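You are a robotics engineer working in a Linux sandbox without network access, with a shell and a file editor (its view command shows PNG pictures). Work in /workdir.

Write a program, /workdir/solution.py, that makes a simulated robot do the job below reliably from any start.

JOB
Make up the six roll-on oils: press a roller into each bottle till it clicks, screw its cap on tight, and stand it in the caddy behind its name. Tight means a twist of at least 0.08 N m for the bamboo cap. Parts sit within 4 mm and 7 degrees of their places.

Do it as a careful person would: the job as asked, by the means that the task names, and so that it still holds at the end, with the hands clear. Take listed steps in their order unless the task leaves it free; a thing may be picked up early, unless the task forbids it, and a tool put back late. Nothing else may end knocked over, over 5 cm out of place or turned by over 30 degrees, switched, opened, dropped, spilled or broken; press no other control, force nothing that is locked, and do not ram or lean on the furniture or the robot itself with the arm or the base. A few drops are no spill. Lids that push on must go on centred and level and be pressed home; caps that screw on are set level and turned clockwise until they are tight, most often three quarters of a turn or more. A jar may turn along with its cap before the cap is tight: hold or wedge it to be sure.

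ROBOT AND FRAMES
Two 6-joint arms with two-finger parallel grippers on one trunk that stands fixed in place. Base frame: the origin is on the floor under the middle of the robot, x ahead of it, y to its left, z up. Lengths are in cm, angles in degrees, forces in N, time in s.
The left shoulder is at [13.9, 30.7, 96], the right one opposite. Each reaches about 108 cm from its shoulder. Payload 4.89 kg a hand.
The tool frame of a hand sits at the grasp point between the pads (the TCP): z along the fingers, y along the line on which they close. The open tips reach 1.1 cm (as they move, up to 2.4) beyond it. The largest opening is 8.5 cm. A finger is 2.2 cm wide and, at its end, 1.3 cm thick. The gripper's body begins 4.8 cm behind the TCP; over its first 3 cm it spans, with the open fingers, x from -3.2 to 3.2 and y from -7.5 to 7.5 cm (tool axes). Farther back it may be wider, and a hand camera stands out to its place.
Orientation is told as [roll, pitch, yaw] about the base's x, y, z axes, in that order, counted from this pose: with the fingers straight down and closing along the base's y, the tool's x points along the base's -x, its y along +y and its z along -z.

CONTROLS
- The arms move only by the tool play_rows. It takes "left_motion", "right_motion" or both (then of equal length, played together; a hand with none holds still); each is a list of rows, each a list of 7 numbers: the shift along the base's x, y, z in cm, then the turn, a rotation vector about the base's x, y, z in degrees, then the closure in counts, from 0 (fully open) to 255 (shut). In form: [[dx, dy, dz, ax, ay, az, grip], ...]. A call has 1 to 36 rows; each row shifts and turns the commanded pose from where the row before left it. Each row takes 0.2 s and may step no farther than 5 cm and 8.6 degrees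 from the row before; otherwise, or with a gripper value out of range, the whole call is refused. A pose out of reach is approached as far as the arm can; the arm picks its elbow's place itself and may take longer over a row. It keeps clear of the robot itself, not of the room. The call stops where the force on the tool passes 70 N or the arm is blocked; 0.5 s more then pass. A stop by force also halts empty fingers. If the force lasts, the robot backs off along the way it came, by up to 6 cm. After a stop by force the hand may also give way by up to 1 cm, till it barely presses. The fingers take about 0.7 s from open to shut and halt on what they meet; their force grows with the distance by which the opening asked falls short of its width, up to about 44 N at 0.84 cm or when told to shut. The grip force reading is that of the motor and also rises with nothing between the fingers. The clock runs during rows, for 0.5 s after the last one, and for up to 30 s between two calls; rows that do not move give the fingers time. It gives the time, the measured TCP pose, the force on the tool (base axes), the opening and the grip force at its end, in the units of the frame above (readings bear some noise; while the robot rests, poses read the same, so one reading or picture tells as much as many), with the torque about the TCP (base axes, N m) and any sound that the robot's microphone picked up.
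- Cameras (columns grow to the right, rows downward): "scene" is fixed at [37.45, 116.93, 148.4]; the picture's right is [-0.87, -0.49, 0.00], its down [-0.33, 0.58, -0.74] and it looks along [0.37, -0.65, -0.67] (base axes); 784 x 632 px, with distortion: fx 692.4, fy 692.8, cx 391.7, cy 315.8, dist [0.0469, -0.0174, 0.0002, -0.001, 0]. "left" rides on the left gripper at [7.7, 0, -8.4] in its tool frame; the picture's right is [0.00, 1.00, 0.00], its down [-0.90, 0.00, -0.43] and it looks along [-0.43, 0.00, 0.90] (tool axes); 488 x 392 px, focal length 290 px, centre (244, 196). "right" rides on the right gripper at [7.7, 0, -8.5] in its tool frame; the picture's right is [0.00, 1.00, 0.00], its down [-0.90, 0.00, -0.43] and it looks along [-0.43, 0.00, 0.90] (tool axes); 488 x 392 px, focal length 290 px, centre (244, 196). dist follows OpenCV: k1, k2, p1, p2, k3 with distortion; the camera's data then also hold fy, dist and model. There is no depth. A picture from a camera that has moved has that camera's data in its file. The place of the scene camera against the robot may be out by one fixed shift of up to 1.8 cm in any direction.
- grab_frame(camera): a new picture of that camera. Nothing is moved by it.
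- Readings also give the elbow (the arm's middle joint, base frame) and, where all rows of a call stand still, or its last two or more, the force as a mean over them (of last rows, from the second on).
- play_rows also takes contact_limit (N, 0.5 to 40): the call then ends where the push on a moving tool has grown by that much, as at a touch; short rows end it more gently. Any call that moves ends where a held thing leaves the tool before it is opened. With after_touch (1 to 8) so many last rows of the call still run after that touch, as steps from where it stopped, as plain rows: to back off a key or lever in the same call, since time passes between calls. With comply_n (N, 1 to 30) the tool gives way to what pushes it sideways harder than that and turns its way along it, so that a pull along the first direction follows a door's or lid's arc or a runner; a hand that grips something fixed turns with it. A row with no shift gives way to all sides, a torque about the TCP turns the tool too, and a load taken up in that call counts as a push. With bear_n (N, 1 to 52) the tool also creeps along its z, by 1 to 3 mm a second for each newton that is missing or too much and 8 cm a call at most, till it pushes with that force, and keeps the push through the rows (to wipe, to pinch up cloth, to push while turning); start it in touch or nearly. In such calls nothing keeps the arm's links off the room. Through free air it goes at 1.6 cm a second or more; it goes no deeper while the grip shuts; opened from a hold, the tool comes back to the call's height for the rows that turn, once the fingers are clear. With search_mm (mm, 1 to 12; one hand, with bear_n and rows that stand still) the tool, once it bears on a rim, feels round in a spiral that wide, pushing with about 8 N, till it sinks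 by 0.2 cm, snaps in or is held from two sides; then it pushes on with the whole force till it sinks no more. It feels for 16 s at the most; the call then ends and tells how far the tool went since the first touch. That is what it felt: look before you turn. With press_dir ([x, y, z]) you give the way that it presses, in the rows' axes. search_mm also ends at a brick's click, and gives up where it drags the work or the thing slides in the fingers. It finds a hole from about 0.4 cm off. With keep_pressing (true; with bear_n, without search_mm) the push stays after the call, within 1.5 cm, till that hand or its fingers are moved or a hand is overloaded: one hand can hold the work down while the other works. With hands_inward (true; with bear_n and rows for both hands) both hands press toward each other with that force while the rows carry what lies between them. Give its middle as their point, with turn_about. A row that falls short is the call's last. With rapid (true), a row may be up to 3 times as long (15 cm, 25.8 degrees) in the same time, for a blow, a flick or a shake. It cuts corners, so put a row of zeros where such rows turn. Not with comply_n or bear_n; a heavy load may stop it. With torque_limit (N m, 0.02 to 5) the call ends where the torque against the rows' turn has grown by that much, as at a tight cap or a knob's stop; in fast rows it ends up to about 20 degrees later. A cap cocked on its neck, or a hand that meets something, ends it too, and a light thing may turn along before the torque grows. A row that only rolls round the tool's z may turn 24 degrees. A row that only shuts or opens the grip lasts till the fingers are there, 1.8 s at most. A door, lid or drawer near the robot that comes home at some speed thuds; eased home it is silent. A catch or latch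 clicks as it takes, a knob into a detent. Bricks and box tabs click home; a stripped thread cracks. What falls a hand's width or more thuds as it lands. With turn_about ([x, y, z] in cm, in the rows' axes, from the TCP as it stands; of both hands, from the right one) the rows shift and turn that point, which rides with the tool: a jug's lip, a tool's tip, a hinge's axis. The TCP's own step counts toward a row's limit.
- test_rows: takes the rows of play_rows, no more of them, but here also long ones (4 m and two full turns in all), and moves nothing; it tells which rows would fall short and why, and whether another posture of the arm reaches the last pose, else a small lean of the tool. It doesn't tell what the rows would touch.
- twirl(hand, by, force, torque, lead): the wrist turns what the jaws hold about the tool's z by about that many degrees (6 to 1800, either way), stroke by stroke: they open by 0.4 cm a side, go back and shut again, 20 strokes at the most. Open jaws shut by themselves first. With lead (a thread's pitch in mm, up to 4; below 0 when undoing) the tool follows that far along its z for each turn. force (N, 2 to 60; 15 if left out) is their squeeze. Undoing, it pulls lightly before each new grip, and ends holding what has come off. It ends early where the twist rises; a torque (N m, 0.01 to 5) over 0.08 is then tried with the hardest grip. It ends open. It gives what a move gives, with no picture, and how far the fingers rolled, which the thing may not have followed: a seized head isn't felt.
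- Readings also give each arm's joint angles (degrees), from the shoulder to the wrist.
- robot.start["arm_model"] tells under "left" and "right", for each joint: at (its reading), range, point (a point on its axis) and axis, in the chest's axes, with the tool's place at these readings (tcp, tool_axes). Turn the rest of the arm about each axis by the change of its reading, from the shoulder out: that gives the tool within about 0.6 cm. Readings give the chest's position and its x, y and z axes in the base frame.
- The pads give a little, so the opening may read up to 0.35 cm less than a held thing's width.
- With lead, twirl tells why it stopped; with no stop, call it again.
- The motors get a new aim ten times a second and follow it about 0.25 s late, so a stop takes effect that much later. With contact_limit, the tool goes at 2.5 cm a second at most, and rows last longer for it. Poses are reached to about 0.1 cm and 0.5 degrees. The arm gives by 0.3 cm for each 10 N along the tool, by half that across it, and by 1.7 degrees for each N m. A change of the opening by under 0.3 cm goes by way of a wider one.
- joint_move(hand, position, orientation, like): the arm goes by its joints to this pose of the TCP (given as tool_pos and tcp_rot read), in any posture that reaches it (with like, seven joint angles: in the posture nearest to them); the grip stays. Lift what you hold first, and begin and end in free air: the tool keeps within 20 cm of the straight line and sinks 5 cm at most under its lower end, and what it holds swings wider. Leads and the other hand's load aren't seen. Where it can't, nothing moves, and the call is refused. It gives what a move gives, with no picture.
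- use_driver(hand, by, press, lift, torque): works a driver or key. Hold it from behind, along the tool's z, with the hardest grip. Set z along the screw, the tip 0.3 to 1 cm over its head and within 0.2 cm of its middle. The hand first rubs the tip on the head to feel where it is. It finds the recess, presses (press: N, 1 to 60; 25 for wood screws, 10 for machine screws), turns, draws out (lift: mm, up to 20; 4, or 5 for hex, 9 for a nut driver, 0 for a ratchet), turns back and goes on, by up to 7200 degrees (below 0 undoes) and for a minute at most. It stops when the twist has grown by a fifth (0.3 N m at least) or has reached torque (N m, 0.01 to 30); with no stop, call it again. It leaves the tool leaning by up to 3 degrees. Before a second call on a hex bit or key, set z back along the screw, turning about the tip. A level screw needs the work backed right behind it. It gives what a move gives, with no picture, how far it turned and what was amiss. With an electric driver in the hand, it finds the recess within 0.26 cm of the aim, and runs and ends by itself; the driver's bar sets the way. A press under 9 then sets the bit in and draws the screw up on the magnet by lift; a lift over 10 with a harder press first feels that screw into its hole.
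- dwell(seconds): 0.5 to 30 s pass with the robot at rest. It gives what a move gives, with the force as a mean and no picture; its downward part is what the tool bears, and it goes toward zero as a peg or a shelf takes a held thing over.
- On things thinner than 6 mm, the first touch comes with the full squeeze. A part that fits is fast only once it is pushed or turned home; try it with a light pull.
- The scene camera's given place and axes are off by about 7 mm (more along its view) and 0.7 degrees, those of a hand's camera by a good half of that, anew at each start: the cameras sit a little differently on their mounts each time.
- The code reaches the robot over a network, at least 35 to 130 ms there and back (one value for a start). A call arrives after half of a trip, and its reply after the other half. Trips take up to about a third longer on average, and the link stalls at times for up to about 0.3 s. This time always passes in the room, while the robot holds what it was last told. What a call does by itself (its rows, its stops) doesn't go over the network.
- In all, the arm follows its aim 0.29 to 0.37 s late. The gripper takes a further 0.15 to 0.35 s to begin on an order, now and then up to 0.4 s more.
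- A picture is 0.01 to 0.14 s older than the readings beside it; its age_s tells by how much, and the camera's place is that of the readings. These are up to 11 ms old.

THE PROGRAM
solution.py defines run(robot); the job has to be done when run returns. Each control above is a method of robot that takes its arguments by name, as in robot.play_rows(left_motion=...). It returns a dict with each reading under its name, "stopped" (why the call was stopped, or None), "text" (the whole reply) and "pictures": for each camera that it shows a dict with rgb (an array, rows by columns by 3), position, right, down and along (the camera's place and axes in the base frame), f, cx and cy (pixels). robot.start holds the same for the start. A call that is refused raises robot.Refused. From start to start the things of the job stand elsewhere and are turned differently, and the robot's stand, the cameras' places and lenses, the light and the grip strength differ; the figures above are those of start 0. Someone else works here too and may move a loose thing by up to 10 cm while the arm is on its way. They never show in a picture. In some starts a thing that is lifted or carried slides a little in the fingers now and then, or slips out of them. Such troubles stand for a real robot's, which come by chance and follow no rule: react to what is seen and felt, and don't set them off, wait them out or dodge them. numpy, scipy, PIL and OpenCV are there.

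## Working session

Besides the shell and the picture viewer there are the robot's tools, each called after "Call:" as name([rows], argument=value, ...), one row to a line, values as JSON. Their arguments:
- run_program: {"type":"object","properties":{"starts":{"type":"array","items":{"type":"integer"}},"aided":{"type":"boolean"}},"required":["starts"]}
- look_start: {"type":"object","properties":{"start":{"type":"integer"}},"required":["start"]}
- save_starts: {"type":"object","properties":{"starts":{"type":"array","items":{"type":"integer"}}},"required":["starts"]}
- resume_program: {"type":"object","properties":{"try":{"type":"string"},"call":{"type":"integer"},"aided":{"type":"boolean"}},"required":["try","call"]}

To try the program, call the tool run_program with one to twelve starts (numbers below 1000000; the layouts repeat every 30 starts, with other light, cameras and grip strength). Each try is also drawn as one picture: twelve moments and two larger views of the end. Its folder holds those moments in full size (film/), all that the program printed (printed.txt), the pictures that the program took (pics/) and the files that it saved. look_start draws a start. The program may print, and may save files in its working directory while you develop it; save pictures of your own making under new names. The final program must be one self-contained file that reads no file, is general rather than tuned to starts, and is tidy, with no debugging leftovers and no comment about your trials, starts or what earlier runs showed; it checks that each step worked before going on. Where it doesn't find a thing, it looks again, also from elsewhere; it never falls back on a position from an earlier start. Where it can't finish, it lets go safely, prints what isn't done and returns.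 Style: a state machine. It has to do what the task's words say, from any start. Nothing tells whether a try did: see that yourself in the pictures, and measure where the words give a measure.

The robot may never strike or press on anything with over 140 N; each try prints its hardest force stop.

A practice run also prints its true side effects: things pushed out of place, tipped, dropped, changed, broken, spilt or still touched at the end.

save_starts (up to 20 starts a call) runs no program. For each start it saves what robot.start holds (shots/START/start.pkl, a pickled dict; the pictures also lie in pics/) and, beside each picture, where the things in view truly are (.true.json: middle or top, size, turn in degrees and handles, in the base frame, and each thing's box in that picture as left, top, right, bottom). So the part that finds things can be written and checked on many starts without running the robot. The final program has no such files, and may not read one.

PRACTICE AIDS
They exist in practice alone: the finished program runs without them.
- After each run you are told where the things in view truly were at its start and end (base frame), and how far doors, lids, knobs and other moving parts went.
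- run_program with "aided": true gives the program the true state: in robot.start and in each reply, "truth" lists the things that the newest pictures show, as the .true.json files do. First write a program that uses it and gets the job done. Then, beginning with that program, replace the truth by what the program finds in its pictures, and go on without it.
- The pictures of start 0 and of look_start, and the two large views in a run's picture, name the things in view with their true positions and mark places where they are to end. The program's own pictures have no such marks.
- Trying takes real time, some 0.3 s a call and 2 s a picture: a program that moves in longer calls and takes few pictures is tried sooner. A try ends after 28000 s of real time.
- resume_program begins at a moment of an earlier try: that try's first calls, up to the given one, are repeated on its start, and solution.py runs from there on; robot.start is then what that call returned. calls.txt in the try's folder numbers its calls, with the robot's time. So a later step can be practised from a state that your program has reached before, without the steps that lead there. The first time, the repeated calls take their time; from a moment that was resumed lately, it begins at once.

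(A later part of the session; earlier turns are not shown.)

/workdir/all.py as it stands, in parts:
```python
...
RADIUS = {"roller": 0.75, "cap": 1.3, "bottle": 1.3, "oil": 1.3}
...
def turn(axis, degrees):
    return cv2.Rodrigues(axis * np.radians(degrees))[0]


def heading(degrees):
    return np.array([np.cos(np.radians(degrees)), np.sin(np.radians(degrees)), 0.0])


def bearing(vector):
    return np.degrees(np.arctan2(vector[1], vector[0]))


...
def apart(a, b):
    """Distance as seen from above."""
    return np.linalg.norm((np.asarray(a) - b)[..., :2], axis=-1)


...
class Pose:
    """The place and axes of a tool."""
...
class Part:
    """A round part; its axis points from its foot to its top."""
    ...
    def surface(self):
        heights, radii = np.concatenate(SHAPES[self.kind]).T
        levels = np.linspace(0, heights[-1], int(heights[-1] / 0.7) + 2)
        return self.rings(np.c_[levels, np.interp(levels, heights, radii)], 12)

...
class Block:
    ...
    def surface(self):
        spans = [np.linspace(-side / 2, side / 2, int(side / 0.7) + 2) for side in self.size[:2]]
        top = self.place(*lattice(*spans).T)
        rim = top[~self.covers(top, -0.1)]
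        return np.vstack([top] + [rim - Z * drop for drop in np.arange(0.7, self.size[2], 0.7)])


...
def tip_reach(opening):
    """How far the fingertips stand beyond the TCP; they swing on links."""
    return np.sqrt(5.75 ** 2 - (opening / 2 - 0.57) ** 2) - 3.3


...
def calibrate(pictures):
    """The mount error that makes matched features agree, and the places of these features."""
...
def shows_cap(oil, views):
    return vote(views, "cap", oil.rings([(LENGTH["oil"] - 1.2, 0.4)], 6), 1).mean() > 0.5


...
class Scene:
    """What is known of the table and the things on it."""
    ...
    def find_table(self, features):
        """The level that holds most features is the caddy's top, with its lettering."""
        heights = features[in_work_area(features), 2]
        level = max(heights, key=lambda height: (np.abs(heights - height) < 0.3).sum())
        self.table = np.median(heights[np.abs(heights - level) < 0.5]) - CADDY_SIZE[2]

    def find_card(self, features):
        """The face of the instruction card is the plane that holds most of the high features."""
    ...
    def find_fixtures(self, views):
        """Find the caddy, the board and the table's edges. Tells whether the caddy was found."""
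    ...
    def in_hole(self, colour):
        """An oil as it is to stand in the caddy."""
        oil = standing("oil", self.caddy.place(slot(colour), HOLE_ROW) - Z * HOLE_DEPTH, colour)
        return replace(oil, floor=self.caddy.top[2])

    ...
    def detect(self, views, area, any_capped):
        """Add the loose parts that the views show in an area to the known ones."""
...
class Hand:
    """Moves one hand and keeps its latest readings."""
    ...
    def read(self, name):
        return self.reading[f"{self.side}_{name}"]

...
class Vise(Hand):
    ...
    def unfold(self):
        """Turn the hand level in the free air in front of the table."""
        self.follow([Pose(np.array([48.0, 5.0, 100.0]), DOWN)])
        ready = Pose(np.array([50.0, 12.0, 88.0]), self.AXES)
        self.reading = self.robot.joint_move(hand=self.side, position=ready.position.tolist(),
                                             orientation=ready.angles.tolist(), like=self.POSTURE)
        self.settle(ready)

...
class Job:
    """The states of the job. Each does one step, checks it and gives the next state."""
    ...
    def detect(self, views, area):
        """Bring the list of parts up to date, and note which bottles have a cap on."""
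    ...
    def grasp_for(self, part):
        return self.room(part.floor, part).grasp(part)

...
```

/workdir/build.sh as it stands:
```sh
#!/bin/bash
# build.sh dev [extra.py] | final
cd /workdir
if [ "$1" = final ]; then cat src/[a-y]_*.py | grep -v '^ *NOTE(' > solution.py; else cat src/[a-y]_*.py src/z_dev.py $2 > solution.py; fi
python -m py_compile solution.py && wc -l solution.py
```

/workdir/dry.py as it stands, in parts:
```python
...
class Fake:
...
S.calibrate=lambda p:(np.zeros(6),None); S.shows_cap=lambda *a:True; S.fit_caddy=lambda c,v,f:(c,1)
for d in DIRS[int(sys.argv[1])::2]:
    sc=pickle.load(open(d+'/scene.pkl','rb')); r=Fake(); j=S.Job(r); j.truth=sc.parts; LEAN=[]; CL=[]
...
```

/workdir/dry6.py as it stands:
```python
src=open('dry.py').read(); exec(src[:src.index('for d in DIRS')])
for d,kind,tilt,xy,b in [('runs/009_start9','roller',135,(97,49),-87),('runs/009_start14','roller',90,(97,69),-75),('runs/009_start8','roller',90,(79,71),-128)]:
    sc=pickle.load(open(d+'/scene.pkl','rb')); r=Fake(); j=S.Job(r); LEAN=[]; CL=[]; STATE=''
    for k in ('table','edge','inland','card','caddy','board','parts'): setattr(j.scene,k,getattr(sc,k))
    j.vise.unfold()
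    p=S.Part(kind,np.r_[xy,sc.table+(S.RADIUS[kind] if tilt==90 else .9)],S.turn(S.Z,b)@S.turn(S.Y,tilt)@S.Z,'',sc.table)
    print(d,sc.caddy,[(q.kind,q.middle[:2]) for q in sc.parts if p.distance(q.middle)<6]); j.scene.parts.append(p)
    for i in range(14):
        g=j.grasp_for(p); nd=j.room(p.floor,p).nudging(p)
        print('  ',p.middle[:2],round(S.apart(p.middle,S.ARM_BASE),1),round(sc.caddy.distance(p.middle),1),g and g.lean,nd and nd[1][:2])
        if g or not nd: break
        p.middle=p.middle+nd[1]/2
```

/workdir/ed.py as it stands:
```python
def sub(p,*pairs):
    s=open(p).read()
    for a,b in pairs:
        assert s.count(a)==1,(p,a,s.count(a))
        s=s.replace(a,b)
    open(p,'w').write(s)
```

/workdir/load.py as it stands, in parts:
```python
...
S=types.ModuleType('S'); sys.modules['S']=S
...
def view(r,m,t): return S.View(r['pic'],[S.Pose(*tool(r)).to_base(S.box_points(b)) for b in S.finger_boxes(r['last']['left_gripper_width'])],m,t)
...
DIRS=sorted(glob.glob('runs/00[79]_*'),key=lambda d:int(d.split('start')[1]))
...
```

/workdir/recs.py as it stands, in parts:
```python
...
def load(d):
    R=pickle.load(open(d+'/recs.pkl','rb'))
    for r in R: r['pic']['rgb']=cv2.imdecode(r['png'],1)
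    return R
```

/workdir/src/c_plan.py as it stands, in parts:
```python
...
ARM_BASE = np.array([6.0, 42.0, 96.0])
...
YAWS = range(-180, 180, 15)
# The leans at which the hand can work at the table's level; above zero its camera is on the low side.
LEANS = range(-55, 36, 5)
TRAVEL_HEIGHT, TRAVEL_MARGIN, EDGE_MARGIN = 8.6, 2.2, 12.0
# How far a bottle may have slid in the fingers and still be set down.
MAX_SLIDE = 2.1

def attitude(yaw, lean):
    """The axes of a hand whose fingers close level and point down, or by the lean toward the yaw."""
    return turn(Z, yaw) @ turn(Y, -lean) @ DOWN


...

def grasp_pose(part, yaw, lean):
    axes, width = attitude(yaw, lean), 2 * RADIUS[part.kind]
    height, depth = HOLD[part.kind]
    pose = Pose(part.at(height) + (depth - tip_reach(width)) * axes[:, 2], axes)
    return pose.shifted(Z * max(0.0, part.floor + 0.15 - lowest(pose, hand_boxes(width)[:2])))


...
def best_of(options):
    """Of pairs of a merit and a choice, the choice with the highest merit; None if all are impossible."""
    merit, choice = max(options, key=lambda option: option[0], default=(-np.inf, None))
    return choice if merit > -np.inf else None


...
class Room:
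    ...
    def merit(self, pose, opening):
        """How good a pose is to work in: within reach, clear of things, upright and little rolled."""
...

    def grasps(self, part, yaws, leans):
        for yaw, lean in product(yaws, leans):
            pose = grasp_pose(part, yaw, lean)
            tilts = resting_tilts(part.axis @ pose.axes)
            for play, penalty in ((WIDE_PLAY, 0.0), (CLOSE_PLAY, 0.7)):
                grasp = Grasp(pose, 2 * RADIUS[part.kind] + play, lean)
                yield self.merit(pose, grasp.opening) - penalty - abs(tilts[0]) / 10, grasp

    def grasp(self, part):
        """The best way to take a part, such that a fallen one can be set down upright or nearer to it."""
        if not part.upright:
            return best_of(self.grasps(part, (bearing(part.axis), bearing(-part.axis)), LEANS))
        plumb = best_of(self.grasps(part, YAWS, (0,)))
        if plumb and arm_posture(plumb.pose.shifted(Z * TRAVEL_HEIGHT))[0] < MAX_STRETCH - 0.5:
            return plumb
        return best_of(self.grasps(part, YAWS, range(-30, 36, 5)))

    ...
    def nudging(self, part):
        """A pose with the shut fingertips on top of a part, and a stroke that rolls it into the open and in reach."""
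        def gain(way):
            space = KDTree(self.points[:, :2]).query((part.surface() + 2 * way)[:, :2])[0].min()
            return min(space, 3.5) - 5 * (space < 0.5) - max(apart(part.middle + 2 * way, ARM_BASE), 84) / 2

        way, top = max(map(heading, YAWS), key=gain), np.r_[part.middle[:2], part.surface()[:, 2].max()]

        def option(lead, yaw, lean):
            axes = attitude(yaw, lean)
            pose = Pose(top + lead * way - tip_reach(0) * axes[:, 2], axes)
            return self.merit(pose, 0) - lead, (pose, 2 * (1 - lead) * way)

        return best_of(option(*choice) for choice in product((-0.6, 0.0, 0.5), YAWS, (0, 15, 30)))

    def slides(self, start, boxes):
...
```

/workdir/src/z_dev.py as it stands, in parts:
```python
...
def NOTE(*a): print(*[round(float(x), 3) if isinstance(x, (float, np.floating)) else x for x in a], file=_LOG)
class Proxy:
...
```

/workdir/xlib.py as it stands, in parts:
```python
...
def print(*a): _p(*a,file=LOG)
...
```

```bash
cd /workdir && cat > _e.py <<'EOF'
from ed import sub
sub('src/c_plan.py',
('''        def gain(way):
            space = KDTree(self.points[:, :2]).query((part.surface() + 2 * way)[:, :2])[0].min()
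            return min(space, 3.5) - 5 * (space < 0.5) - max(apart(part.middle + 2 * way, ARM_BASE), 84) / 2

        way, top = max(map(heading, YAWS), key=gain), np.r_[part.middle[:2], part.surface()[:, 2].max()]

        def option(lead, yaw, lean):
            axes = attitude(yaw, lean)
            pose = Pose(top + lead * way - tip_reach(0) * axes[:, 2], axes)
            return self.merit(pose, 0) - lead, (pose, 2 * (1 - lead) * way)

        return best_of(option(*choice) for choice in product((-0.6, 0.0, 0.5), YAWS, (0, 15, 30)))
''',
'''        plan, top = KDTree(self.points[:, :2]), np.r_[part.middle[:2], part.surface()[:, 2].max()]

        def gain(way):
            space = plan.query((part.surface() + 2 * way)[:, :2])[0].min()
            return min(space, 3.5) - 5 * (space < 0.5) - max(apart(part.middle + 2 * way, ARM_BASE), 84) / 2

        def option(way, lead, yaw, lean):
            axes = attitude(yaw, lean)
            pose = Pose(top + lead * way - tip_reach(0) * axes[:, 2], axes)
            return self.merit(pose, 0) - lead, (pose, 2 * (1 - lead) * way)

        for way in sorted(map(heading, YAWS), key=gain, reverse=True)[:6]:
            if best := best_of(option(way, *choice) for choice in product((-0.6, 0.0, 0.5), YAWS, (0, 15, 30))):
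                return best
        return None
'''))
EOF
python _e.py && python dry6.py 0 0 2>&1 | cut -c1-200; (timeout 560 python dry5.py 0 0 > o0.txt 2>&1 &  timeout 560 python dry5.py 1 0 > o1.txt 2>&1; wait); cat o0.txt o1.txt | cut -c1-260
```

```text
runs/009_start9 Block(top=array([91.58, 54.92, 77.29]), yaw=np.float64(270.34499999999997), size=(35.0, 8.0, 3.2)) [('roller', array([100.43,  48.55]))]
   [97. 49.] 91.3 1.4 None None
runs/009_start14 Block(top=array([89.5 , 49.87, 77.24]), yaw=np.float64(276.93821489334107), size=(35.0, 8.0, 3.2)) [('roller', array([94.25, 71.27]))]
   [97. 69.] 94.9 5.8 None [ 0.  -3.2]
   [97.  67.4] 94.5 5.6 None [-1.6  -2.77]
   [96.2  66.01] 93.3 4.6 None [ 0.  -3.2]
   [96.2  64.41] 92.9 4.4 None [ 0.  -3.2]
   [96.2  62.81] 92.6 4.2 None [ 0.  -3.2]
   [96.2  61.21] 92.2 4.0 None [ 0.83 -3.09]
   [96.61 59.67] 92.3 4.2 None [ 0.  -3.2]
   [96.61 58.07] 92.0 4.0 None [ 0.83 -3.09]
   [97.03 56.52] 92.2 4.3 None [ 0.  -3.2]
   [97.03 54.92] 91.9 4.1 None [0.  3.2]
   [97.03 56.52] 92.2 4.3 None [ 0.  -3.2]
   [97.03 54.92] 91.9 4.1 None [0.  3.2]
   [97.03 56.52] 92.2 4.3 None [ 0.  -3.2]
   [97.03 54.92] 91.9 4.1 None [0.  3.2]
runs/009_start8 Block(top=array([91.58, 51.08, 77.13]), yaw=np.float64(268.444714050293), size=(35.0, 8.0, 3.2)) [('roller', array([77.  , 70.38])), ('roller', array([80.9 , 70.77]))]
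   [79. 71.] 78.5 9.1 None [ 0. -2.]
   [79. 70.] 78.2 9.1 None [-0.83 -3.09]
   [78.59 68.45] 77.3 9.5 None [ 0.52 -1.93]
   [78.84 67.49] 77.2 9.2 None [-0.83 -3.09]
   [78.43 65.94] 76.3 9.6 0 [-0.83 -3.09]
007_start1 96 stowed 6 T/M/N 4 0 0 cpu 16 0 [('roller', 135, [72.0, 61.0], -67), ('cap', 90, [80.0, 38.0], -97)] 
007_start1 93 stowed 6 T/M/N 3 0 0 cpu 14 0 [('cap', 90, [63.0, 36.0], 1), ('cap', 90, [64.0, 27.0], -165)] 
007_start3 93 stowed 6 T/M/N 3 0 0 cpu 13 0 [('bottle', 90, [79.0, 48.0], -7), ('cap', 90, [83.0, 20.0], -112)] 
007_start3 96 stowed 6 T/M/N 4 0 0 cpu 13 0 [('roller', 135, [98.0, 54.0], 112), ('cap', 90, [81.0, 18.0], -24)] 
007_start5 78 stowed 5 T/M/N 3 0 0 cpu 13 0 [('cap', 90, [64.0, 33.0], -146), ('bottle', 90, [79.0, 44.0], -40)] 
007_start5 81 stowed 5 T/M/N 4 0 0 cpu 21 0 [('bottle', 90, [73.0, 50.0], -44), ('bottle', 90, [62.0, 57.0], -21)] 
009_start7 96 stowed 6 T/M/N 4 0 0 cpu 15 0 [('bottle', 90, [84.0, 57.0], 180), ('cap', 90, [70.0, 40.0], -2)] 
009_start7 93 stowed 6 T/M/N 3 0 0 cpu 13 0 [('cap', 90, [80.0, 32.0], 179), ('roller', 90, [61.0, 77.0], -96)] 
009_start9 88 stowed 5 T/M/N 2 3 3 cpu 11 0 [('roller', 90, [83.0, 61.0], -7), ('roller', 135, [97.0, 49.0], -87)] MISHAP State.NUDGE UNREACHABLE Part(kind='roller', middle=array([98.44, 49.21, 74.99]), axis=array([ 0.04, -0.71, -0.71]), colour='', floor=np.fl
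009_start9 93 stowed 6 T/M/N 3 0 0 cpu 13 0 [('bottle', 90, [71.0, 56.0], -57), ('cap', 90, [88.0, 29.0], 155)] 
009_start11 81 stowed 5 T/M/N 4 0 0 cpu 16 0 [('roller', 90, [81.0, 60.0], -40), ('roller', 135, [62.0, 69.0], -161)] 
009_start11 81 stowed 5 T/M/N 4 0 0 cpu 14 0 [('roller', 90, [83.0, 95.0], -65), ('roller', 90, [92.0, 72.0], -161)] 
009_start13 81 stowed 5 T/M/N 4 0 0 cpu 16 0 [('bottle', 90, [78.0, 58.0], -64), ('cap', 90, [63.0, 29.0], 4)] 
009_start13 78 stowed 5 T/M/N 3 0 0 cpu 15 0 [('bottle', 90, [81.0, 51.0], 97), ('cap', 90, [97.0, 23.0], -176)] 
009_start15 81 stowed 5 T/M/N 4 0 0 cpu 15 0 [('cap', 90, [77.0, 26.0], 66), ('bottle', 90, [77.0, 44.0], -120)] 
009_start15 78 stowed 5 T/M/N 3 0 0 cpu 12 0 [('cap', 90, [70.0, 23.0], -50), ('roller', 135, [64.0, 66.0], -103)] 
007_start2 93 stowed 6 T/M/N 3 0 0 cpu 14 0 [('cap', 90, [80.0, 30.0], -18), ('cap', 90, [74.0, 19.0], -62)] 
007_start2 96 stowed 6 T/M/N 4 0 0 cpu 17 0 [('bottle', 90, [75.0, 67.0], -89), ('cap', 90, [84.0, 12.0], -76)] 
007_start4 93 stowed 6 T/M/N 3 0 0 cpu 13 0 [('bottle', 90, [84.0, 52.0], 145), ('cap', 90, [74.0, 18.0], -90)] 
007_start4 96 stowed 6 T/M/N 4 0 0 cpu 16 0 [('bottle', 90, [77.0, 68.0], -14), ('bottle', 90, [61.0, 47.0], 100)] 
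007_start6 78 stowed 5 T/M/N 3 0 0 cpu 11 0 [('roller', 90, [76.0, 106.0], -136), ('bottle', 90, [71.0, 66.0], -53)] 
007_start6 81 stowed 5 T/M/N 4 0 0 cpu 16 0 [('bottle', 90, [77.0, 31.0], -177), ('cap', 90, [84.0, 27.0], 53)] 
009_start8 100 stowed 6 T/M/N 4 1 1 cpu 23 0 [('cap', 90, [76.0, 45.0], -44), ('roller', 90, [79.0, 71.0], -128)] 
009_start8 93 stowed 6 T/M/N 3 0 0 cpu 13 0 [('bottle', 90, [66.0, 54.0], 77), ('roller', 90, [80.0, 67.0], -83)] 
009_start10 93 stowed 6 T/M/N 3 0 0 cpu 15 0 [('roller', 135, [67.0, 70.0], 152), ('bottle', 90, [71.0, 46.0], -68)] 
009_start10 93 stowed 6 T/M/N 3 0 0 cpu 14 0 [('bottle', 90, [79.0, 52.0], 26), ('cap', 90, [87.0, 18.0], -109)] 
009_start12 96 stowed 6 T/M/N 4 0 0 cpu 14 0 [('roller', 135, [87.0, 74.0], 164), ('bottle', 90, [79.0, 65.0], -98)] 
009_start12 96 stowed 6 T/M/N 4 0 0 cpu 14 0 [('cap', 90, [68.0, 52.0], 40), ('cap', 90, [78.0, 26.0], 113)] 
009_start14 137 stowed 5 T/M/N 2 15 15 cpu 20 0 [('roller', 90, [97.0, 69.0], -75), ('bottle', 90, [68.0, 41.0], 28)] MISHAP State.CHOOSE a roller or a cap is missing Part(kind='roller', middle=array([96.98, 56.71, 74.79]), axis=array([ 0.26, -0.97,  0.  ]), c
009_start14 99 stowed 6 T/M/N 5 0 0 cpu 18 0 [('bottle', 90, [78.0, 56.0], -83), ('cap', 90, [71.0, 29.0], -13)] 
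009_start16 75 stowed 5 T/M/N 2 0 0 cpu 10 0 [('cap', 90, [80.0, 10.0], 45), ('cap', 90, [76.0, 24.0], -110)] 
009_start16 81 stowed 5 T/M/N 4 0 0 cpu 14 0 [('cap', 90, [69.0, 20.0], -21), ('cap', 90, [88.0, 28.0], -87)] 
```

```bash
cd /workdir && cat an14.py; python an14.py | cut -c1-250 | head -60; cat sh.sh; cat unused.py
```

```text
import glob,re
for f in sorted(glob.glob('runs/01[4-9]_*/log.txt')):
    L=open(f).read().split('\n')
    for i,l in enumerate(L):
        if l.startswith('!! MISHAP') and ('no longer' in l or 'drags' in l):
            if any('STAGED' in x for x in L[i-3:i]): continue
            print(f[5:-8],l[10:70])
            for x in L[i-3:i]:
                m=re.match(r'  #(\d+) t([\d.]+) l (\S+) (\[.*?\]).* w ([\d.-]+)',x)
                if m: print('     ',m.groups(),re.findall(r'in row \d+|thud',x))
014_start12 stow Mishap('the oil is no longer in the fingers')
      ('291', '674.2', '2r', '[63.76, 14.0, 84.0]', '3.88') []
      ('292', '675.5', '1r', '[63.76, 14.0, 84.01]', '2.54') []
      ('293', '677.6', '17r', '[71.12, 19.86, 92.45]', '0.01') ['in row 8']
014_start12 clamp Mishap('the bottle is no longer in the fingers')
      ('674', '1534.5', '2r', '[64.64, 50.19, 80.84]', '3.92') []
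      ('675', '1536.0', '1r', '[64.62, 50.19, 80.85]', '2.58') []
      ('676', '1538.0', '17r', '[70.97, 44.2, 89.16]', '0.0') ['in row 7']
014_start14 clamp Mishap('the bottle is no longer in the fingers')
      ('151', '367.5', '2r', '[74.82, 58.41, 80.82]', '3.93') []
      ('152', '369.1', '1r', '[74.82, 58.4, 80.84]', '2.6') []
      ('153', '371.1', '22r', '[72.93, 51.8, 89.89]', '0.0') ['in row 7']
014_start19 stow Mishap('the oil is no longer in the fingers')
      ('236', '568.1', '2r', '[63.78, 24.16, 83.99]', '3.95') []
      ('237', '569.8', '1r', '[63.76, 24.17, 83.98]', '2.62') []
      ('238', '571.9', '19r', '[71.44, 31.73, 92.99]', '0.0') ['thud', 'in row 8']
016_start32 press_roller Mishap('the roller is no longer in the fingers'
      ('418', '1057.5', '1r', '[64.38, 51.85, 77.51]', '1.53') []
      ('419', '1059.8', '7r', '[71.13, 50.0, 78.44]', '1.53') []
      ('420', '1062.0', '12r', '[71.5, 37.99, 86.14]', '0.03') ['in row 8']
017_start19 press_roller Mishap('the roller is no longer in the fingers'
      ('558', '1398.5', '2r', '[82.01, 90.8, 77.58]', '2.76') []
      ('559', '1399.8', '1r', '[82.01, 90.81, 77.57]', '1.52') []
      ('560', '1403.4', '27r', '[72.21, 55.04, 86.13]', '0.0') ['thud', 'in row 15']
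017_start30 stow Mishap('the oil drags')
      ('610', '1527.2', '2r', '[64.03, 20.01, 81.0]', '3.89') []
      ('611', '1528.5', '1r', '[64.02, 20.0, 81.01]', '2.58') []
      ('612', '1533.7', '21r', '[71.65, 17.99, 81.94]', '2.58') ['in row 21']
017_start46 stow Mishap('the bottle drags')
      ('174', '426.5', '17r', '[63.9, 26.07, 79.75]', '3.9') []
      ('175', '427.8', '1r', '[63.9, 26.07, 79.74]', '2.58') []
      ('176', '432.7', '22r', '[71.19, 24.08, 80.8]', '2.56') ['in row 21']
019_start72 press_roller Mishap('the roller is no longer in the fingers'
      ('855', '2088.2', '2r', '[90.89, 96.97, 77.16]', '2.77') []
      ('856', '2089.7', '1r', '[90.89, 96.97, 77.15]', '1.5') []
      ('857', '2092.4', '31r', '[85.46, 82.78, 86.11]', '0.01') ['in row 9']
019_start73 clamp Mishap('the bottle is no longer in the fingers')
      ('144', '360.4', '2r', '[81.28, 65.07, 79.7]', '3.89') []
      ('145', '361.8', '1r', '[81.28, 65.07, 79.71]', '2.57') []
      ('146', '363.9', '24r', '[78.53, 56.92, 88.95]', '0.0') ['in row 7']
019_start75 stow Mishap('the oil drags')
      ('228', '541.5', '2r', '[63.92, 12.44, 80.92]', '3.93') []
      ('229', '543.1', '1r', '[63.97, 12.4, 80.9]', '2.56') []
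      ('230', '547.6', '25r', '[69.2, 15.47, 82.5]', '2.58') ['in row 19']
#!/bin/bash
sed -E 's/stopped in row/sir/; s/the force on the tool changed by as much as was asked.*/FORCE/; s/; the commanded pose is now the measured one//; s/array//g; s/np.float64//g' | cut -c1-${1:-200}
import ast,re,collections
s=open('solution.py').read(); t=ast.parse(s)
names=set()
for n in ast.walk(t):
    if isinstance(n,(ast.FunctionDef,ast.ClassDef)): names.add(n.name)
    if isinstance(n,ast.Name) and isinstance(n.ctx,ast.Store): names.add(n.id)
    if isinstance(n,ast.arg): names.add(n.arg)
    if isinstance(n,ast.alias): names.add(n.asname or n.name)
    if isinstance(n,ast.Attribute) and isinstance(n.ctx,ast.Store): names.add(n.attr)
print([n for n in names if len(re.findall(r'\b'+n+r'\b',s))<2])
```

```bash
cd /workdir && cat > _q.py <<'EOF'
import json,glob,numpy as np
for s in range(20):
    T={}
    for f in glob.glob(f'shots/{s}/pics/*.true.json'):
        d=json.load(open(f)); d=d['things'] if isinstance(d,dict) and 'things' in d else d
        for t in d: T[t['name']]=t
    out=[]
    for n,t in T.items():
        c=t.get('centre') or t.get('middle') or t.get('top')
        r=np.hypot(c[0]-6,c[1]-42)
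        if r>86 and any(k in n for k in('roller','cap','bottle')): out.append((n[:10],round(c[0]),round(c[1]),round(r)))
    cad=[(round(t['centre'][0]),round(t['centre'][1])) for n,t in T.items() if 'caddy' in n and 'centre' in t]
    print(s,len(T),cad[:1],out)
EOF
python _q.py
```

```text
0 9 [(91, 49)] [('roller ins', 83, 97, 95)]
1 9 [(93, 50)] [('roller ins', 88, 74, 88)]
2 9 [(93, 49)] [('roller ins', 92, 75, 92)]
3 9 [(87, 50)] []
4 9 [(93, 51)] []
5 9 [(91, 52)] []
6 9 [(91, 51)] []
7 9 [(92, 53)] []
8 9 [(92, 51)] []
9 9 [(92, 55)] []
10 9 [(94, 53)] [('roller ins', 76, 93, 87)]
11 9 [(94, 50)] [('roller ins', 81, 92, 91), ('bamboo cap', 91, 27, 86)]
12 9 [(90, 48)] []
13 9 [(91, 57)] []
14 9 [(90, 50)] [('roller ins', 83, 83, 87)]
15 9 [(93, 48)] []
16 9 [(90, 49)] []
17 9 [(90, 48)] []
18 9 [(89, 51)] [('roller ins', 87, 77, 88)]
19 9 [(90, 52)] [('roller ins', 98, 66, 95)]
```

```bash
cd /workdir && cp -r src src_ctx7 && cat > _e.py <<'EOF'
from ed import sub
sub('src/c_plan.py',
('''def grasp_pose(part, yaw, lean):
    axes, width = attitude(yaw, lean), 2 * RADIUS[part.kind]
''','''def grasp_pose(part, yaw, lean, cant=0):
    axes, width = turn(heading(yaw), cant) @ attitude(yaw, lean), 2 * RADIUS[part.kind]
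'''),
('''    def grasps(self, part, yaws, leans):
        for yaw, lean in product(yaws, leans):
            pose = grasp_pose(part, yaw, lean)
''','''    def grasps(self, part, yaws, leans, cants=(0,)):
        for yaw, lean, cant in product(yaws, leans, cants):
            pose = grasp_pose(part, yaw, lean, cant)
'''),
('''- penalty - abs(tilts[0]) / 10, grasp''','''- penalty - abs(tilts[0]) / 10 - abs(cant), grasp'''),
('''            return best_of(self.grasps(part, (bearing(part.axis), bearing(-part.axis)), LEANS))
''','''            cants = CANTS if apart(part.middle, ARM_BASE) > PLUMB_REACH else (0,)
            return best_of(self.grasps(part, (bearing(part.axis), bearing(-part.axis)), LEANS, cants))
'''),
('''LEANS = range(-55, 36, 5)
''','''LEANS = range(-55, 36, 5)
# Beyond this reach the hand may also cant sideways to get at a lying part.
PLUMB_REACH, CANTS = 86.0, (0, -7, 7, -14, 14)
'''),
('''max(apart(part.middle + 2 * way, ARM_BASE), 84) / 2''','''max(apart(part.middle + 2 * way, ARM_BASE), PLUMB_REACH) / 2'''))
EOF
python _e.py && cat > dry7.py <<'EOF'
src=open('dry.py').read(); exec(src[:src.index('for d in DIRS')])
sc=pickle.load(open('runs/009_start14/scene.pkl','rb')); r=Fake(); j=S.Job(r); LEAN=[]; CL=[]; STATE=''
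for k in ('table','edge','inland','card','caddy','board'): setattr(j.scene,k,getattr(sc,k))
j.vise.unfold()
for cants in ((0,),(0,-7,7),(0,-7,7,-14,14)):
  S.CANTS=cants
  for tilt in (90,135):
    print(cants,tilt)
    for rad in (84,86,88,90,92,94,96,98):
        row=[]
        for b in range(0,360,20):
            xy=S.ARM_BASE[:2]+rad*S.heading(32)[:2]
            p=S.Part('roller',np.r_[xy,sc.table+(.75 if tilt==90 else .9)],S.turn(S.Z,b+32)@S.turn(S.Y,tilt)@S.Z,'',sc.table)
            g=j.grasp_for(p)
            row.append('   -   ' if not g else f"{g.lean:3d}/{np.degrees(np.arcsin(g.pose.axes[2,1])):3.0f}")
        print(rad,*row)
EOF
python dry7.py 0 0
```

```text
(0,) 90
84    -       -       -       -       -       -       -       -       -       -       -       -       -       -       -       -       -       -   
86    -       -       -       -       -       -       -       -       -       -       -       -       -       -       -       -       -       -   
88   0/  0   0/  0   0/  0   0/  0    -       -       -       -       -      0/  0  35/  0   0/  0    -       -       -       -       -       -   
90   5/  0   5/  0   5/  0   0/  0   0/  0  35/  0  35/  0   0/  0  35/  0  35/  0  35/  0  35/  0  35/  0  35/  0   0/  0   5/  0   0/  0   5/  0
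92   5/  0   5/  0  10/  0  10/  0  20/  0  35/  0  35/  0  35/  0  35/  0  35/  0  35/  0  35/  0  35/  0  35/  0 -20/  0  10/  0  10/  0   5/  0
94  10/  0  10/  0  15/  0  20/  0    -       -     35/  0  35/  0  35/  0  35/  0  35/  0  35/  0  35/  0    -       -     20/  0  15/  0  10/  0
96  15/  0  15/  0  20/  0  30/  0    -       -     35/  0  35/  0  35/  0  35/  0  35/  0  35/  0  35/  0    -       -     30/  0  20/  0  15/  0
98  20/  0  20/  0  25/  0 -40/  0    -       -     35/  0  35/  0  35/  0  35/  0  35/  0  35/  0 -55/  0    -       -    -45/  0  25/  0  20/  0
(0,) 135
84    -       -       -       -       -       -       -       -       -       -       -       -       -       -       -       -       -       -   
86    -       -       -       -       -       -       -       -       -       -       -       -       -       -       -       -       -       -   
88   0/  0   0/  0   0/  0   0/  0    -       -       -       -       -      0/  0   0/  0   0/  0    -       -       -       -       -       -   
90   5/  0   5/  0  -5/  0   0/  0   0/  0   0/  0   5/  0   0/  0   0/  0   0/  0   0/  0   5/  0   0/  0   0/  0   0/  0  -5/  0   0/  0   5/  0
92   5/  0   5/  0 -10/  0 -10/  0  20/  0 -20/  0  10/  0  10/  0   5/  0   5/  0   5/  0  10/  0  10/  0  20/  0 -20/  0 -10/  0 -10/  0   5/  0
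94  10/  0  10/  0 -10/  0  20/  0    -       -     20/  0  15/  0  10/  0  10/  0  10/  0  15/  0  20/  0    -       -     20/  0 -10/  0  10/  0
96  15/  0  15/  0  20/  0  30/  0    -       -     30/  0  20/  0  15/  0  15/  0  15/  0  20/  0  30/  0    -       -     30/  0  20/  0  15/  0
98  20/  0  20/  0  25/  0 -40/  0    -       -     35/  0  25/  0  20/  0  20/  0  20/  0  25/  0 -40/  0    -       -    -45/  0  25/  0  20/  0
(0, -7, 7) 90
84    -       -       -       -       -       -       -       -       -       -       -       -       -       -       -       -       -       -   
86    -       -       -       -       -       -       -       -       -       -       -       -       -       -       -       -       -       -   
88   0/  0   0/  0   0/  0   0/  0    -       -       -       -       -      0/  0  35/  0   0/  0    -       -       -       -       -       -   
90   5/  0   5/  0   5/  0   0/  0   0/  0  35/  0  35/  0  35/ -7  35/  0  35/  0  35/  0  35/  0  35/  0  35/  0  35/ -7   5/  0   0/  0   5/  0
92   5/  0   5/  0  10/  0  10/  0  20/  0  35/  0  35/  0  35/  0  35/  0  35/  0  35/  0  35/  0  35/  0  35/  0 -20/  0  10/  0  10/  0   5/  0
94  10/  0  10/  0  15/  0  20/  0   5/ -7  35/  7  35/  0  35/  0  35/  0  35/  0  35/  0  35/  0  35/  0  35/ -7   5/  7  20/  0  15/  0  10/  0
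96  15/  0  15/  0  20/  0  30/  0    -       -     35/  0  35/  0  35/  0  35/  0  35/  0  35/  0  35/  0    -       -     30/  0  20/  0  15/  0
98  20/  0  20/  0  25/  0 -40/  0    -       -     35/  0  35/  0  35/  0  35/  0  35/  0  35/  0 -55/  0    -       -    -45/  0  25/  0  20/  0
(0, -7, 7) 135
84    -       -       -       -       -       -       -       -       -       -       -       -       -       -       -       -       -       -   
86    -       -       -       -       -       -       -       -       -       -       -       -       -       -       -       -       -       -   
88   0/  0   0/  0   0/  0   0/  0    -       -       -       -       -      0/  0   0/  0   0/  0    -       -       -       -       -       -   
90   5/  0   5/  0  -5/  0   0/  0   0/  0   0/  0   5/  0   0/  0   0/  0   0/  0   0/  0   5/  0   0/  0   0/  0   0/  0  -5/  0   0/  0   5/  0
92   5/  0   5/  0 -10/  0 -10/  0  20/  0 -20/  0  10/  0  10/  0   5/  0   5/  0   5/  0  10/  0  10/  0  20/  0 -20/  0 -10/  0 -10/  0   5/  0
94  10/  0  10/  0 -10/  0  20/  0  -5/  7   5/  7  20/  0  15/  0  10/  0  10/  0  10/  0  15/  0  20/  0   5/ -7  -5/ -7  20/  0 -10/  0  10/  0
96  15/  0  15/  0  20/  0  30/  0    -       -     30/  0  20/  0  15/  0  15/  0  15/  0  20/  0  30/  0    -       -     30/  0  20/  0  15/  0
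98  20/  0  20/  0  25/  0 -40/  0    -       -     35/  0  25/  0  20/  0  20/  0  20/  0  25/  0 -40/  0    -       -    -45/  0  25/  0  20/  0
(0, -7, 7, -14, 14) 90
84    -       -       -       -       -       -       -       -       -       -       -       -       -       -       -       -       -       -   
86    -       -       -       -       -       -       -       -       -       -       -       -       -       -       -       -       -       -   
88   0/  0   0/  0   0/  0   0/  0    -       -       -       -       -      0/  0  35/  0   0/  0    -       -       -       -       -       -   
90   5/  0   5/  0   5/  0   0/  0   0/  0  35/  0  35/  0  35/ -7  35/  0  35/  0  35/  0  35/  0  35/  0  35/  0  35/ -7   5/  0   0/  0   5/  0
92   5/  0   5/  0  10/  0  10/  0  20/  0  35/  0  35/  0  35/  0  35/  0  35/  0  35/  0  35/  0  35/  0  35/  0 -20/  0  10/  0  10/  0   5/  0
94  10/  0  10/  0  15/  0  20/  0   5/ -7  35/  7  35/  0  35/  0  35/  0  35/  0  35/  0  35/  0  35/  0  35/ -7   5/  7  20/  0  15/  0  10/  0
96  15/  0  15/  0  20/  0  30/  0   5/-14  35/ 14  35/  0  35/  0  35/  0  35/  0  35/  0  35/  0  35/  0  35/-14   5/ 14  30/  0  20/  0  15/  0
98  20/  0  20/  0  25/  0 -40/  0  15/-14  35/ 14  35/  0  35/  0  35/  0  35/  0  35/  0  35/  0 -55/  0  15/-14 -15/-14 -45/  0  25/  0  20/  0
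(0, -7, 7, -14, 14) 135
84    -       -       -       -       -       -       -       -       -       -       -       -       -       -       -       -       -       -   
86    -       -       -       -       -       -       -       -       -       -       -       -       -       -       -       -       -       -   
88   0/  0   0/  0   0/  0   0/  0    -       -       -       -       -      0/  0   0/  0   0/  0    -       -       -       -       -       -   
90   5/  0   5/  0  -5/  0   0/  0   0/  0   0/  0   5/  0   0/  0   0/  0   0/  0   0/  0   5/  0   0/  0   0/  0   0/  0  -5/  0   0/  0   5/  0
92   5/  0   5/  0 -10/  0 -10/  0  20/  0 -20/  0  10/  0  10/  0   5/  0   5/  0   5/  0  10/  0  10/  0  20/  0 -20/  0 -10/  0 -10/  0   5/  0
94  10/  0  10/  0 -10/  0  20/  0  -5/  7   5/  7  20/  0  15/  0  10/  0  10/  0  10/  0  15/  0  20/  0   5/ -7  -5/ -7  20/  0 -10/  0  10/  0
96  15/  0  15/  0  20/  0  30/  0  -5/ 14   5/ 14  30/  0  20/  0  15/  0  15/  0  15/  0  20/  0  30/  0   5/-14  -5/-14  30/  0  20/  0  15/  0
98  20/  0  20/  0  25/  0 -40/  0  15/-14 -15/-14  35/  0  25/  0  20/  0  20/  0  20/  0  25/  0 -40/  0  15/-14 -15/-14 -45/  0  25/  0  20/  0
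```

```bash
cd /workdir && cp src_ctx7/*.py src/ && cat > x_drop2.py <<'EOF'
MAX_MISHAPS = 10
_play = Hand.play
_st = dict(rng=None, drops=0, oil=0)
def _play2(s, rows, **options):
    s.robot.drop_at = None
    if s.load and not options and len(rows) > 6 and s.robot.state in ('clamp', 'stow', 'seat_cap', 'press_roller'):
        if _st['rng'] is None:
            _st['rng'] = np.random.default_rng(int(s.robot.start['pictures']['scene']['rgb'].astype(int).sum()))
        rng = _st['rng']; kind = s.load.kind; end = s.pose.position + np.sum(rows, 0)[:3]
        k = None
        if kind == 'oil':
            if end[0] > 84 and s.pose.position[0] > 70 and _st['oil'] < 1 and rng.random() < .25:
                k = max(1, len(rows) - int(rng.integers(2, 5))); _st['oil'] += 1
        elif len(rows) > 10 and _st['drops'] < 2 and rng.random() < {'bottle': .04, 'cap': .04, 'roller': .25}[kind]:
            _st['drops'] += 1; k = int(rng.integers(2, min(len(rows) - 6, 11)))
        if k:
            s.robot.drop_at = (k, int(255 * (1 - (2 * RADIUS[kind] + .5) / 8.5)))
            NOTE('STAGED DROP', kind, s.load.colour, s.robot.drop_at, len(rows), s.pose.position, end)
    return _play(s, rows, **options)
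Hand.play = _play2
Proxy.drop_at = None
_pr = Proxy.play_rows
def _pr2(s, **kw):
    if s.drop_at:
        k, c = s.drop_at; s.drop_at = None
        rows = kw['left_motion'][:k + 7]
        rows += [[0, 0, 0, 0, 0, 0, 255] for _ in range(k + 7 - len(rows))]
        for r in rows[k:k + 5]: r[6] = c
        kw['left_motion'] = rows + [[0, 0, 0, 0, 0, 0, 255]] * 4
    return _pr(s, **kw)
Proxy.play_rows = _pr2
EOF
./build.sh dev x_drop2.py; grep -A8 '== stow' runs/017_start40/log.txt | head -24 | ./sh.sh 130; cat t5.py load.py
```

```text
1612 solution.py
== stow call 104 red ('cap', '', ([88.6 , 24.6 , 75.51]))
  #105 t263.4 r 1r [62.93, 12.46, 77.35] [1.1, 82.1, -149.1] F [-0.2, -0.3, 0.2] Tz -0.02 w 4.61 0.1  
  #106 t265.6 r 7r [54.34, 7.56, 78.74] [1.1, 82.1, -149.1] F [0.1, -0.5, -0.2] Tz 0.02 w 4.61 0.1  
  #107 t268.6 l 11r [63.72, 13.38, 88.98] [0.0, -10.0, -60.2] F [0.4, -0.6, 0.4] Tz 0.03 w 3.62 0.1  
  #108 t270.4 l 1r [63.72, 13.38, 88.98] [0.0, -10.0, -60.2] F [-0.4, -0.3, 0.4] Tz 0.0 w 3.93 0.0  
  #109 t274.9 l 19r [63.77, 13.38, 80.94] [0.0, -10.0, -60.2] F [0.1, -1.0, 0.0] Tz -0.02 w 3.93 0.2 {'contact_limit': 4} 
  #110 t276.5 l 1r [63.78, 13.39, 80.94] [0.1, -10.0, -60.2] F [0.8, -0.2, 0.2] Tz 0.0 w 2.54 44.9  
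  #111 t282.1 l 24r [71.51, 17.95, 81.98] [0.0, -10.0, -60.2] F [0.5, -0.2, -0.7] Tz 0.01 w 2.54 44.7 {'contact_limit': 3} 
  #112 t286.7 l 19r [89.36, 60.79, 90.32] [0.1, -0.2, 21.6] F [0.0, -0.7, -0.5] Tz 0.0 w 2.54 45.0  
--
== stow call 191 purple ('cap', '', ([75.65, 42.75, 75.51]))
  #192 t492.0 r 1r [62.92, 12.39, 77.28] [0.9, 82.2, -149.6] F [0.4, -0.9, 0.7] Tz 0.02 w 4.62 0.0  
  #193 t494.3 r 8r [54.29, 7.48, 78.65] [0.9, 82.2, -149.6] F [-0.3, -0.2, 0.2] Tz -0.02 w 4.62 0.0  
  #194 t497.1 l 10r [63.99, 13.04, 88.96] [0.0, -0.3, -60.1] F [0.3, -0.5, -0.1] Tz -0.01 w 3.55 0.1  
  #195 t498.7 l 1r [63.99, 13.04, 88.96] [0.0, -0.3, -60.1] F [0.5, -0.7, -0.1] Tz 0.01 w 3.88 0.1  
  #196 t503.1 l 18r [64.12, 13.05, 80.91] [-0.1, 0.2, -60.1] F [0.0, -0.6, -0.3] Tz -0.01 w 3.88 0.2 {'contact_limit': 4} 
  #197 t504.2 l 2r [63.96, 13.06, 80.94] [-0.1, 0.2, -60.1] F [0.1, 0.0, -0.9] Tz -0.02 w 3.88 0.1  
  #198 t505.3 l 2r [64.07, 12.97, 80.93] [-0.1, 0.2, -60.1] F [-0.3, 0.3, -0.2] Tz -0.02 w 3.88 0.1  
  #199 t507.0 l 1r [64.05, 12.97, 80.97] [0.2, 0.3, -60.1] F [-0.5, 1.1, -0.5] Tz -0.01 w 2.54 44.5  
--
== stow call 282 yellow ('cap', '', ([86.27, 18.8 , 75.51]))
  #283 t722.9 r 1r [63.1, 12.37, 77.36] [0.0, 82.2, -150.2] F [0.8, -0.6, -0.5] Tz 0.0 w 4.62 0.0  
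  #284 t725.2 r 8r [54.51, 7.43, 78.71] [0.1, 82.2, -150.2] F [-0.2, 1.0, 0.0] Tz 0.02 w 4.62 0.0  
  #285 t728.0 l 10r [64.04, 13.08, 89.0] [-0.1, -4.8, -59.7] F [-0.1, 0.1, 0.6] Tz -0.01 w 3.6 0.1  
from load import *
def draw(r,v,parts):
    im=r['pic']['rgb'].copy()
    for p in parts:
        for pc in p.pieces(): cv2.polylines(im,[cv2.convexHull((v.project(pc)*16).astype(np.int32))],True,(0,255,0),1,cv2.LINE_AA,4)
        cv2.circle(im,tuple(v.project(p.at(S.LENGTH[p.kind])).astype(int).tolist()),2,(255,0,255),-1)
    return im
def kind(t): return ([k for k in ('roller','cap','bottle') if k in t['name']]+[''])[0]
if __name__=='__main__':
  for d in DIRS[int(sys.argv[1])::2]:
    R,m,F=getcal(d); sc=S.Scene(); sc.find_table(F); sc.find_card(F); V=[view(r,m,sc.table) for r in R[:10]]; sc.find_fixtures(V)
    T={}
    for r in R[:10]:
        for t in r['truth']: T[(t['name'],*t['centre'])]=t
    t0=time.time()
    sc.detect(V,True,False); P=sc.parts
    print(d,[sum(p.kind==k for p in P) for k in ('bottle','cap','roller')],round(time.time()-t0,1),round(sc.table,2))
    for t in T.values():
        if not kind(t): continue
        c=np.array(t['centre']); p=min(P,key=lambda p:S.apart(p.middle,c))
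        if np.linalg.norm(p.middle-c)>.3 or p.kind!=kind(t) or not p.upright or p.colour not in t['name']: print('   BAD',t['name'],c,p)
    for p in P:
        if not p.upright: print('   odd',p)
    pickle.dump(sc,open(d+'/scene.pkl','wb'))
import numpy as np, recs, glob, os, pickle, time, mont, cv2
np.set_printoptions(precision=2,suppress=True,linewidth=170)
import types,sys
S=types.ModuleType('S'); sys.modules['S']=S
exec(compile(''.join(open(f).read() for f in sorted(glob.glob('src/[a-y]_*.py'))),'all.py','exec'),S.__dict__)
open('all.py','w').write(''.join(open(f).read() for f in sorted(glob.glob('src/[a-y]_*.py'))))
def tool(r):
    L=r['last']; return np.array(L['left_tool_pos']),S.Rotation.from_euler('xyz',L['left_tcp_rot'],degrees=True).as_matrix()@S.DOWN
def view(r,m,t): return S.View(r['pic'],[S.Pose(*tool(r)).to_base(S.box_points(b)) for b in S.finger_boxes(r['last']['left_gripper_width'])],m,t)
def getcal(d):
    R=recs.load(d); f=d+'/cal2.pkl'
    if not os.path.exists(f): pickle.dump(S.calibrate([r['pic'] for r in R[:10]]),open(f,'wb'))
    return R,*pickle.load(open(f,'rb'))
DIRS=sorted(glob.glob('runs/00[79]_*'),key=lambda d:int(d.split('start')[1]))
PAL=np.array([(90,110,130),(255,255,255),(200,160,90),(90,50,20),(20,20,20),(255,0,0),(255,128,0),(255,255,0),(0,200,0),(0,0,255),(160,0,200)])
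def classes(v):
    m=np.stack([v.maps[k] for k in S.COLOURS],-1); im=np.nan_to_num(m)@PAL; im[np.isnan(m[...,0])]=(0,90,90); return im.astype(np.uint8)
```

```bash
cd /workdir && ls -la runs/*/recs.pkl | awk '{print $5,$9}' | head -30; cat recs.py
```

```text
10578090 runs/007_start1/recs.pkl
10013857 runs/007_start2/recs.pkl
11662013 runs/007_start3/recs.pkl
12114414 runs/007_start4/recs.pkl
11446820 runs/007_start5/recs.pkl
11120541 runs/007_start6/recs.pkl
11475655 runs/009_start10/recs.pkl
11884970 runs/009_start11/recs.pkl
11827875 runs/009_start12/recs.pkl
11850888 runs/009_start13/recs.pkl
11294136 runs/009_start14/recs.pkl
12052274 runs/009_start15/recs.pkl
11245134 runs/009_start16/recs.pkl
12112221 runs/009_start7/recs.pkl
12146744 runs/009_start8/recs.pkl
11721499 runs/009_start9/recs.pkl
10239991 runs/010_start0/recs.pkl
9867758 runs/010_start1/recs.pkl
5960565 runs/010_start2/recs.pkl
35147864 runs/011_start0/recs.pkl
28922356 runs/011_start1/recs.pkl
20507695 runs/011_start2/recs.pkl
34383715 runs/011_start3/recs.pkl
35121380 runs/011_start6/recs.pkl
24963353 runs/014_start10/recs.pkl
29889004 runs/014_start11/recs.pkl
35062521 runs/014_start12/recs.pkl
30336141 runs/014_start13/recs.pkl
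28516838 runs/014_start14/recs.pkl
29905981 runs/014_start15/recs.pkl
import pickle,cv2,numpy as np,glob
def load(d):
    R=pickle.load(open(d+'/recs.pkl','rb'))
    for r in R: r['pic']['rgb']=cv2.imdecode(r['png'],1)
    return R
```

```bash
cd /workdir && cat > t8.py <<'EOF'
from load import *
# re-detect the first survey with and without any_capped; compare counts
for d in sorted(glob.glob('runs/014_*'))[int(sys.argv[1])::2]:
    if not os.path.exists(d+'/recs.pkl'): continue
    R=recs.load(d); R=[r for r in R if r['tag']=='survey']
    groups=[R[i:i+14] for i in range(0,len(R),14)]
    m,F=S.calibrate([r['pic'] for r in groups[0]])
    for gi in (0,-1):
      G=groups[gi]
      for capped in (False,True):
        sc=S.Scene(); sc.find_table(F); sc.find_card(F); V=[view(r,m,sc.table) for r in G]; ok=sc.find_fixtures(V)
        sc.stowed=[c for c in S.OILS if S.shows_cap(sc.in_hole(c),V)] if gi else []
        t0=time.time(); sc.detect(V,True,capped)
        print(d,len(G),gi,capped,ok,len(sc.stowed),[sum(p.kind==k for p in sc.parts) for k in S.SHAPES],round(time.time()-t0,1),[p for p in sc.parts if not p.upright or (gi and p)],flush=True)
EOF
(python t8.py 0 > o0.txt 2>&1 & python t8.py 1 > o1.txt 2>&1; wait); cat o0.txt o1.txt | ./sh.sh 220
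```

```text
runs/014_start10 14 0 False True 0 [6, 6, 6, 0] 1.2 []
runs/014_start10 14 0 True True 0 [6, 6, 6, 0] 2.6 []
runs/014_start10 14 -1 False True 6 [0, 0, 0, 0] 0.7 []
runs/014_start10 14 -1 True True 6 [0, 0, 0, 0] 2.2 []
runs/014_start12 14 0 False True 0 [6, 6, 6, 0] 2.2 []
runs/014_start12 14 0 True True 0 [6, 6, 6, 0] 3.8 []
runs/014_start12 14 -1 False True 5 [1, 0, 0, 0] 0.9 [Part(kind='roller', middle=([91.77, 97.4 , 75.48]), axis=([0., 0., 1.]), colour='', floor=(74.35679911389374))]
runs/014_start12 14 -1 True True 5 [1, 0, 0, 0] 1.7 [Part(kind='roller', middle=([91.77, 97.4 , 75.48]), axis=([0., 0., 1.]), colour='', floor=(74.35679911389374))]
runs/014_start14 14 0 False True 0 [6, 6, 6, 0] 3.6 []
runs/014_start14 14 0 True True 0 [6, 6, 6, 0] 5.6 []
runs/014_start14 14 -1 False True 6 [0, 0, 0, 0] 2.1 []
runs/014_start14 14 -1 True True 6 [0, 0, 0, 0] 3.4 []
runs/014_start16 14 0 False True 0 [6, 6, 6, 0] 1.6 []
runs/014_start16 14 0 True True 0 [6, 6, 6, 0] 2.2 []
runs/014_start16 14 -1 False True 6 [0, 0, 0, 0] 1.1 []
runs/014_start16 14 -1 True True 6 [0, 0, 0, 0] 2.1 []
runs/014_start18 14 0 False True 0 [6, 6, 6, 0] 2.9 []
runs/014_start18 14 0 True True 0 [6, 6, 6, 0] 3.4 []
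runs/014_start18 14 -1 False True 6 [0, 0, 0, 0] 0.8 []
runs/014_start18 14 -1 True True 6 [0, 0, 0, 0] 3.0 []
runs/014_start6 14 0 False True 0 [6, 6, 6, 0] 4.5 []
runs/014_start6 14 0 True True 0 [6, 6, 6, 0] 8.6 []
runs/014_start6 14 -1 False True 6 [0, 0, 0, 0] 2.2 []
runs/014_start6 14 -1 True True 6 [0, 0, 0, 0] 5.9 []
runs/014_start11 14 0 False True 0 [6, 6, 6, 0] 1.5 []
runs/014_start11 14 0 True True 0 [6, 6, 6, 0] 2.9 []
runs/014_start11 14 -1 False True 6 [0, 0, 0, 0] 1.1 []
runs/014_start11 14 -1 True True 6 [0, 0, 0, 0] 2.1 []
runs/014_start13 14 0 False True 0 [6, 6, 6, 0] 3.0 []
runs/014_start13 14 0 True True 0 [6, 6, 6, 0] 6.3 []
runs/014_start13 14 -1 False True 6 [0, 0, 0, 0] 1.5 []
runs/014_start13 14 -1 True True 6 [0, 0, 0, 0] 4.7 []
runs/014_start15 14 0 False True 0 [6, 6, 6, 0] 2.3 []
runs/014_start15 14 0 True True 0 [6, 6, 6, 0] 3.8 []
runs/014_start15 14 -1 False True 6 [0, 0, 0, 0] 0.7 []
runs/014_start15 14 -1 True True 6 [0, 0, 0, 0] 2.6 []
runs/014_start17 14 0 False True 0 [6, 6, 6, 0] 3.0 []
runs/014_start17 14 0 True True 0 [6, 6, 6, 0] 5.6 []
runs/014_start17 14 -1 False True 6 [0, 0, 0, 0] 0.5 []
runs/014_start17 14 -1 True True 6 [0, 0, 0, 0] 1.5 []
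runs/014_start19 14 0 False True 0 [6, 6, 6, 0] 3.8 []
runs/014_start19 14 0 True True 0 [6, 6, 6, 0] 6.1 []
runs/014_start19 14 -1 False True 1 [4, 4, 3, 0] 4.4 [Part(kind='bottle', middle=([71.28, 39.77, 77.3 ]), axis=([0., 0., 1.]), colour='green', floor=(73.60018670086679)), Part(kind='bottle', middle=([71.8 , 58.23, 77.3 ]
runs/014_start19 14 -1 True True 1 [4, 4, 3, 0] 6.9 [Part(kind='bottle', middle=([71.28, 39.77, 77.3 ]), axis=([0., 0., 1.]), colour='green', floor=(73.60018670086679)), Part(kind='bottle', middle=([71.8 , 58.23, 77.3 ])
runs/014_start8 14 0 False True 0 [6, 6, 6, 0] 2.0 []
runs/014_start8 14 0 True True 0 [6, 6, 6, 0] 3.1 []
runs/014_start8 14 -1 False True 6 [0, 0, 0, 0] 1.1 []
runs/014_start8 14 -1 True True 6 [0, 0, 0, 0] 3.2 []
```

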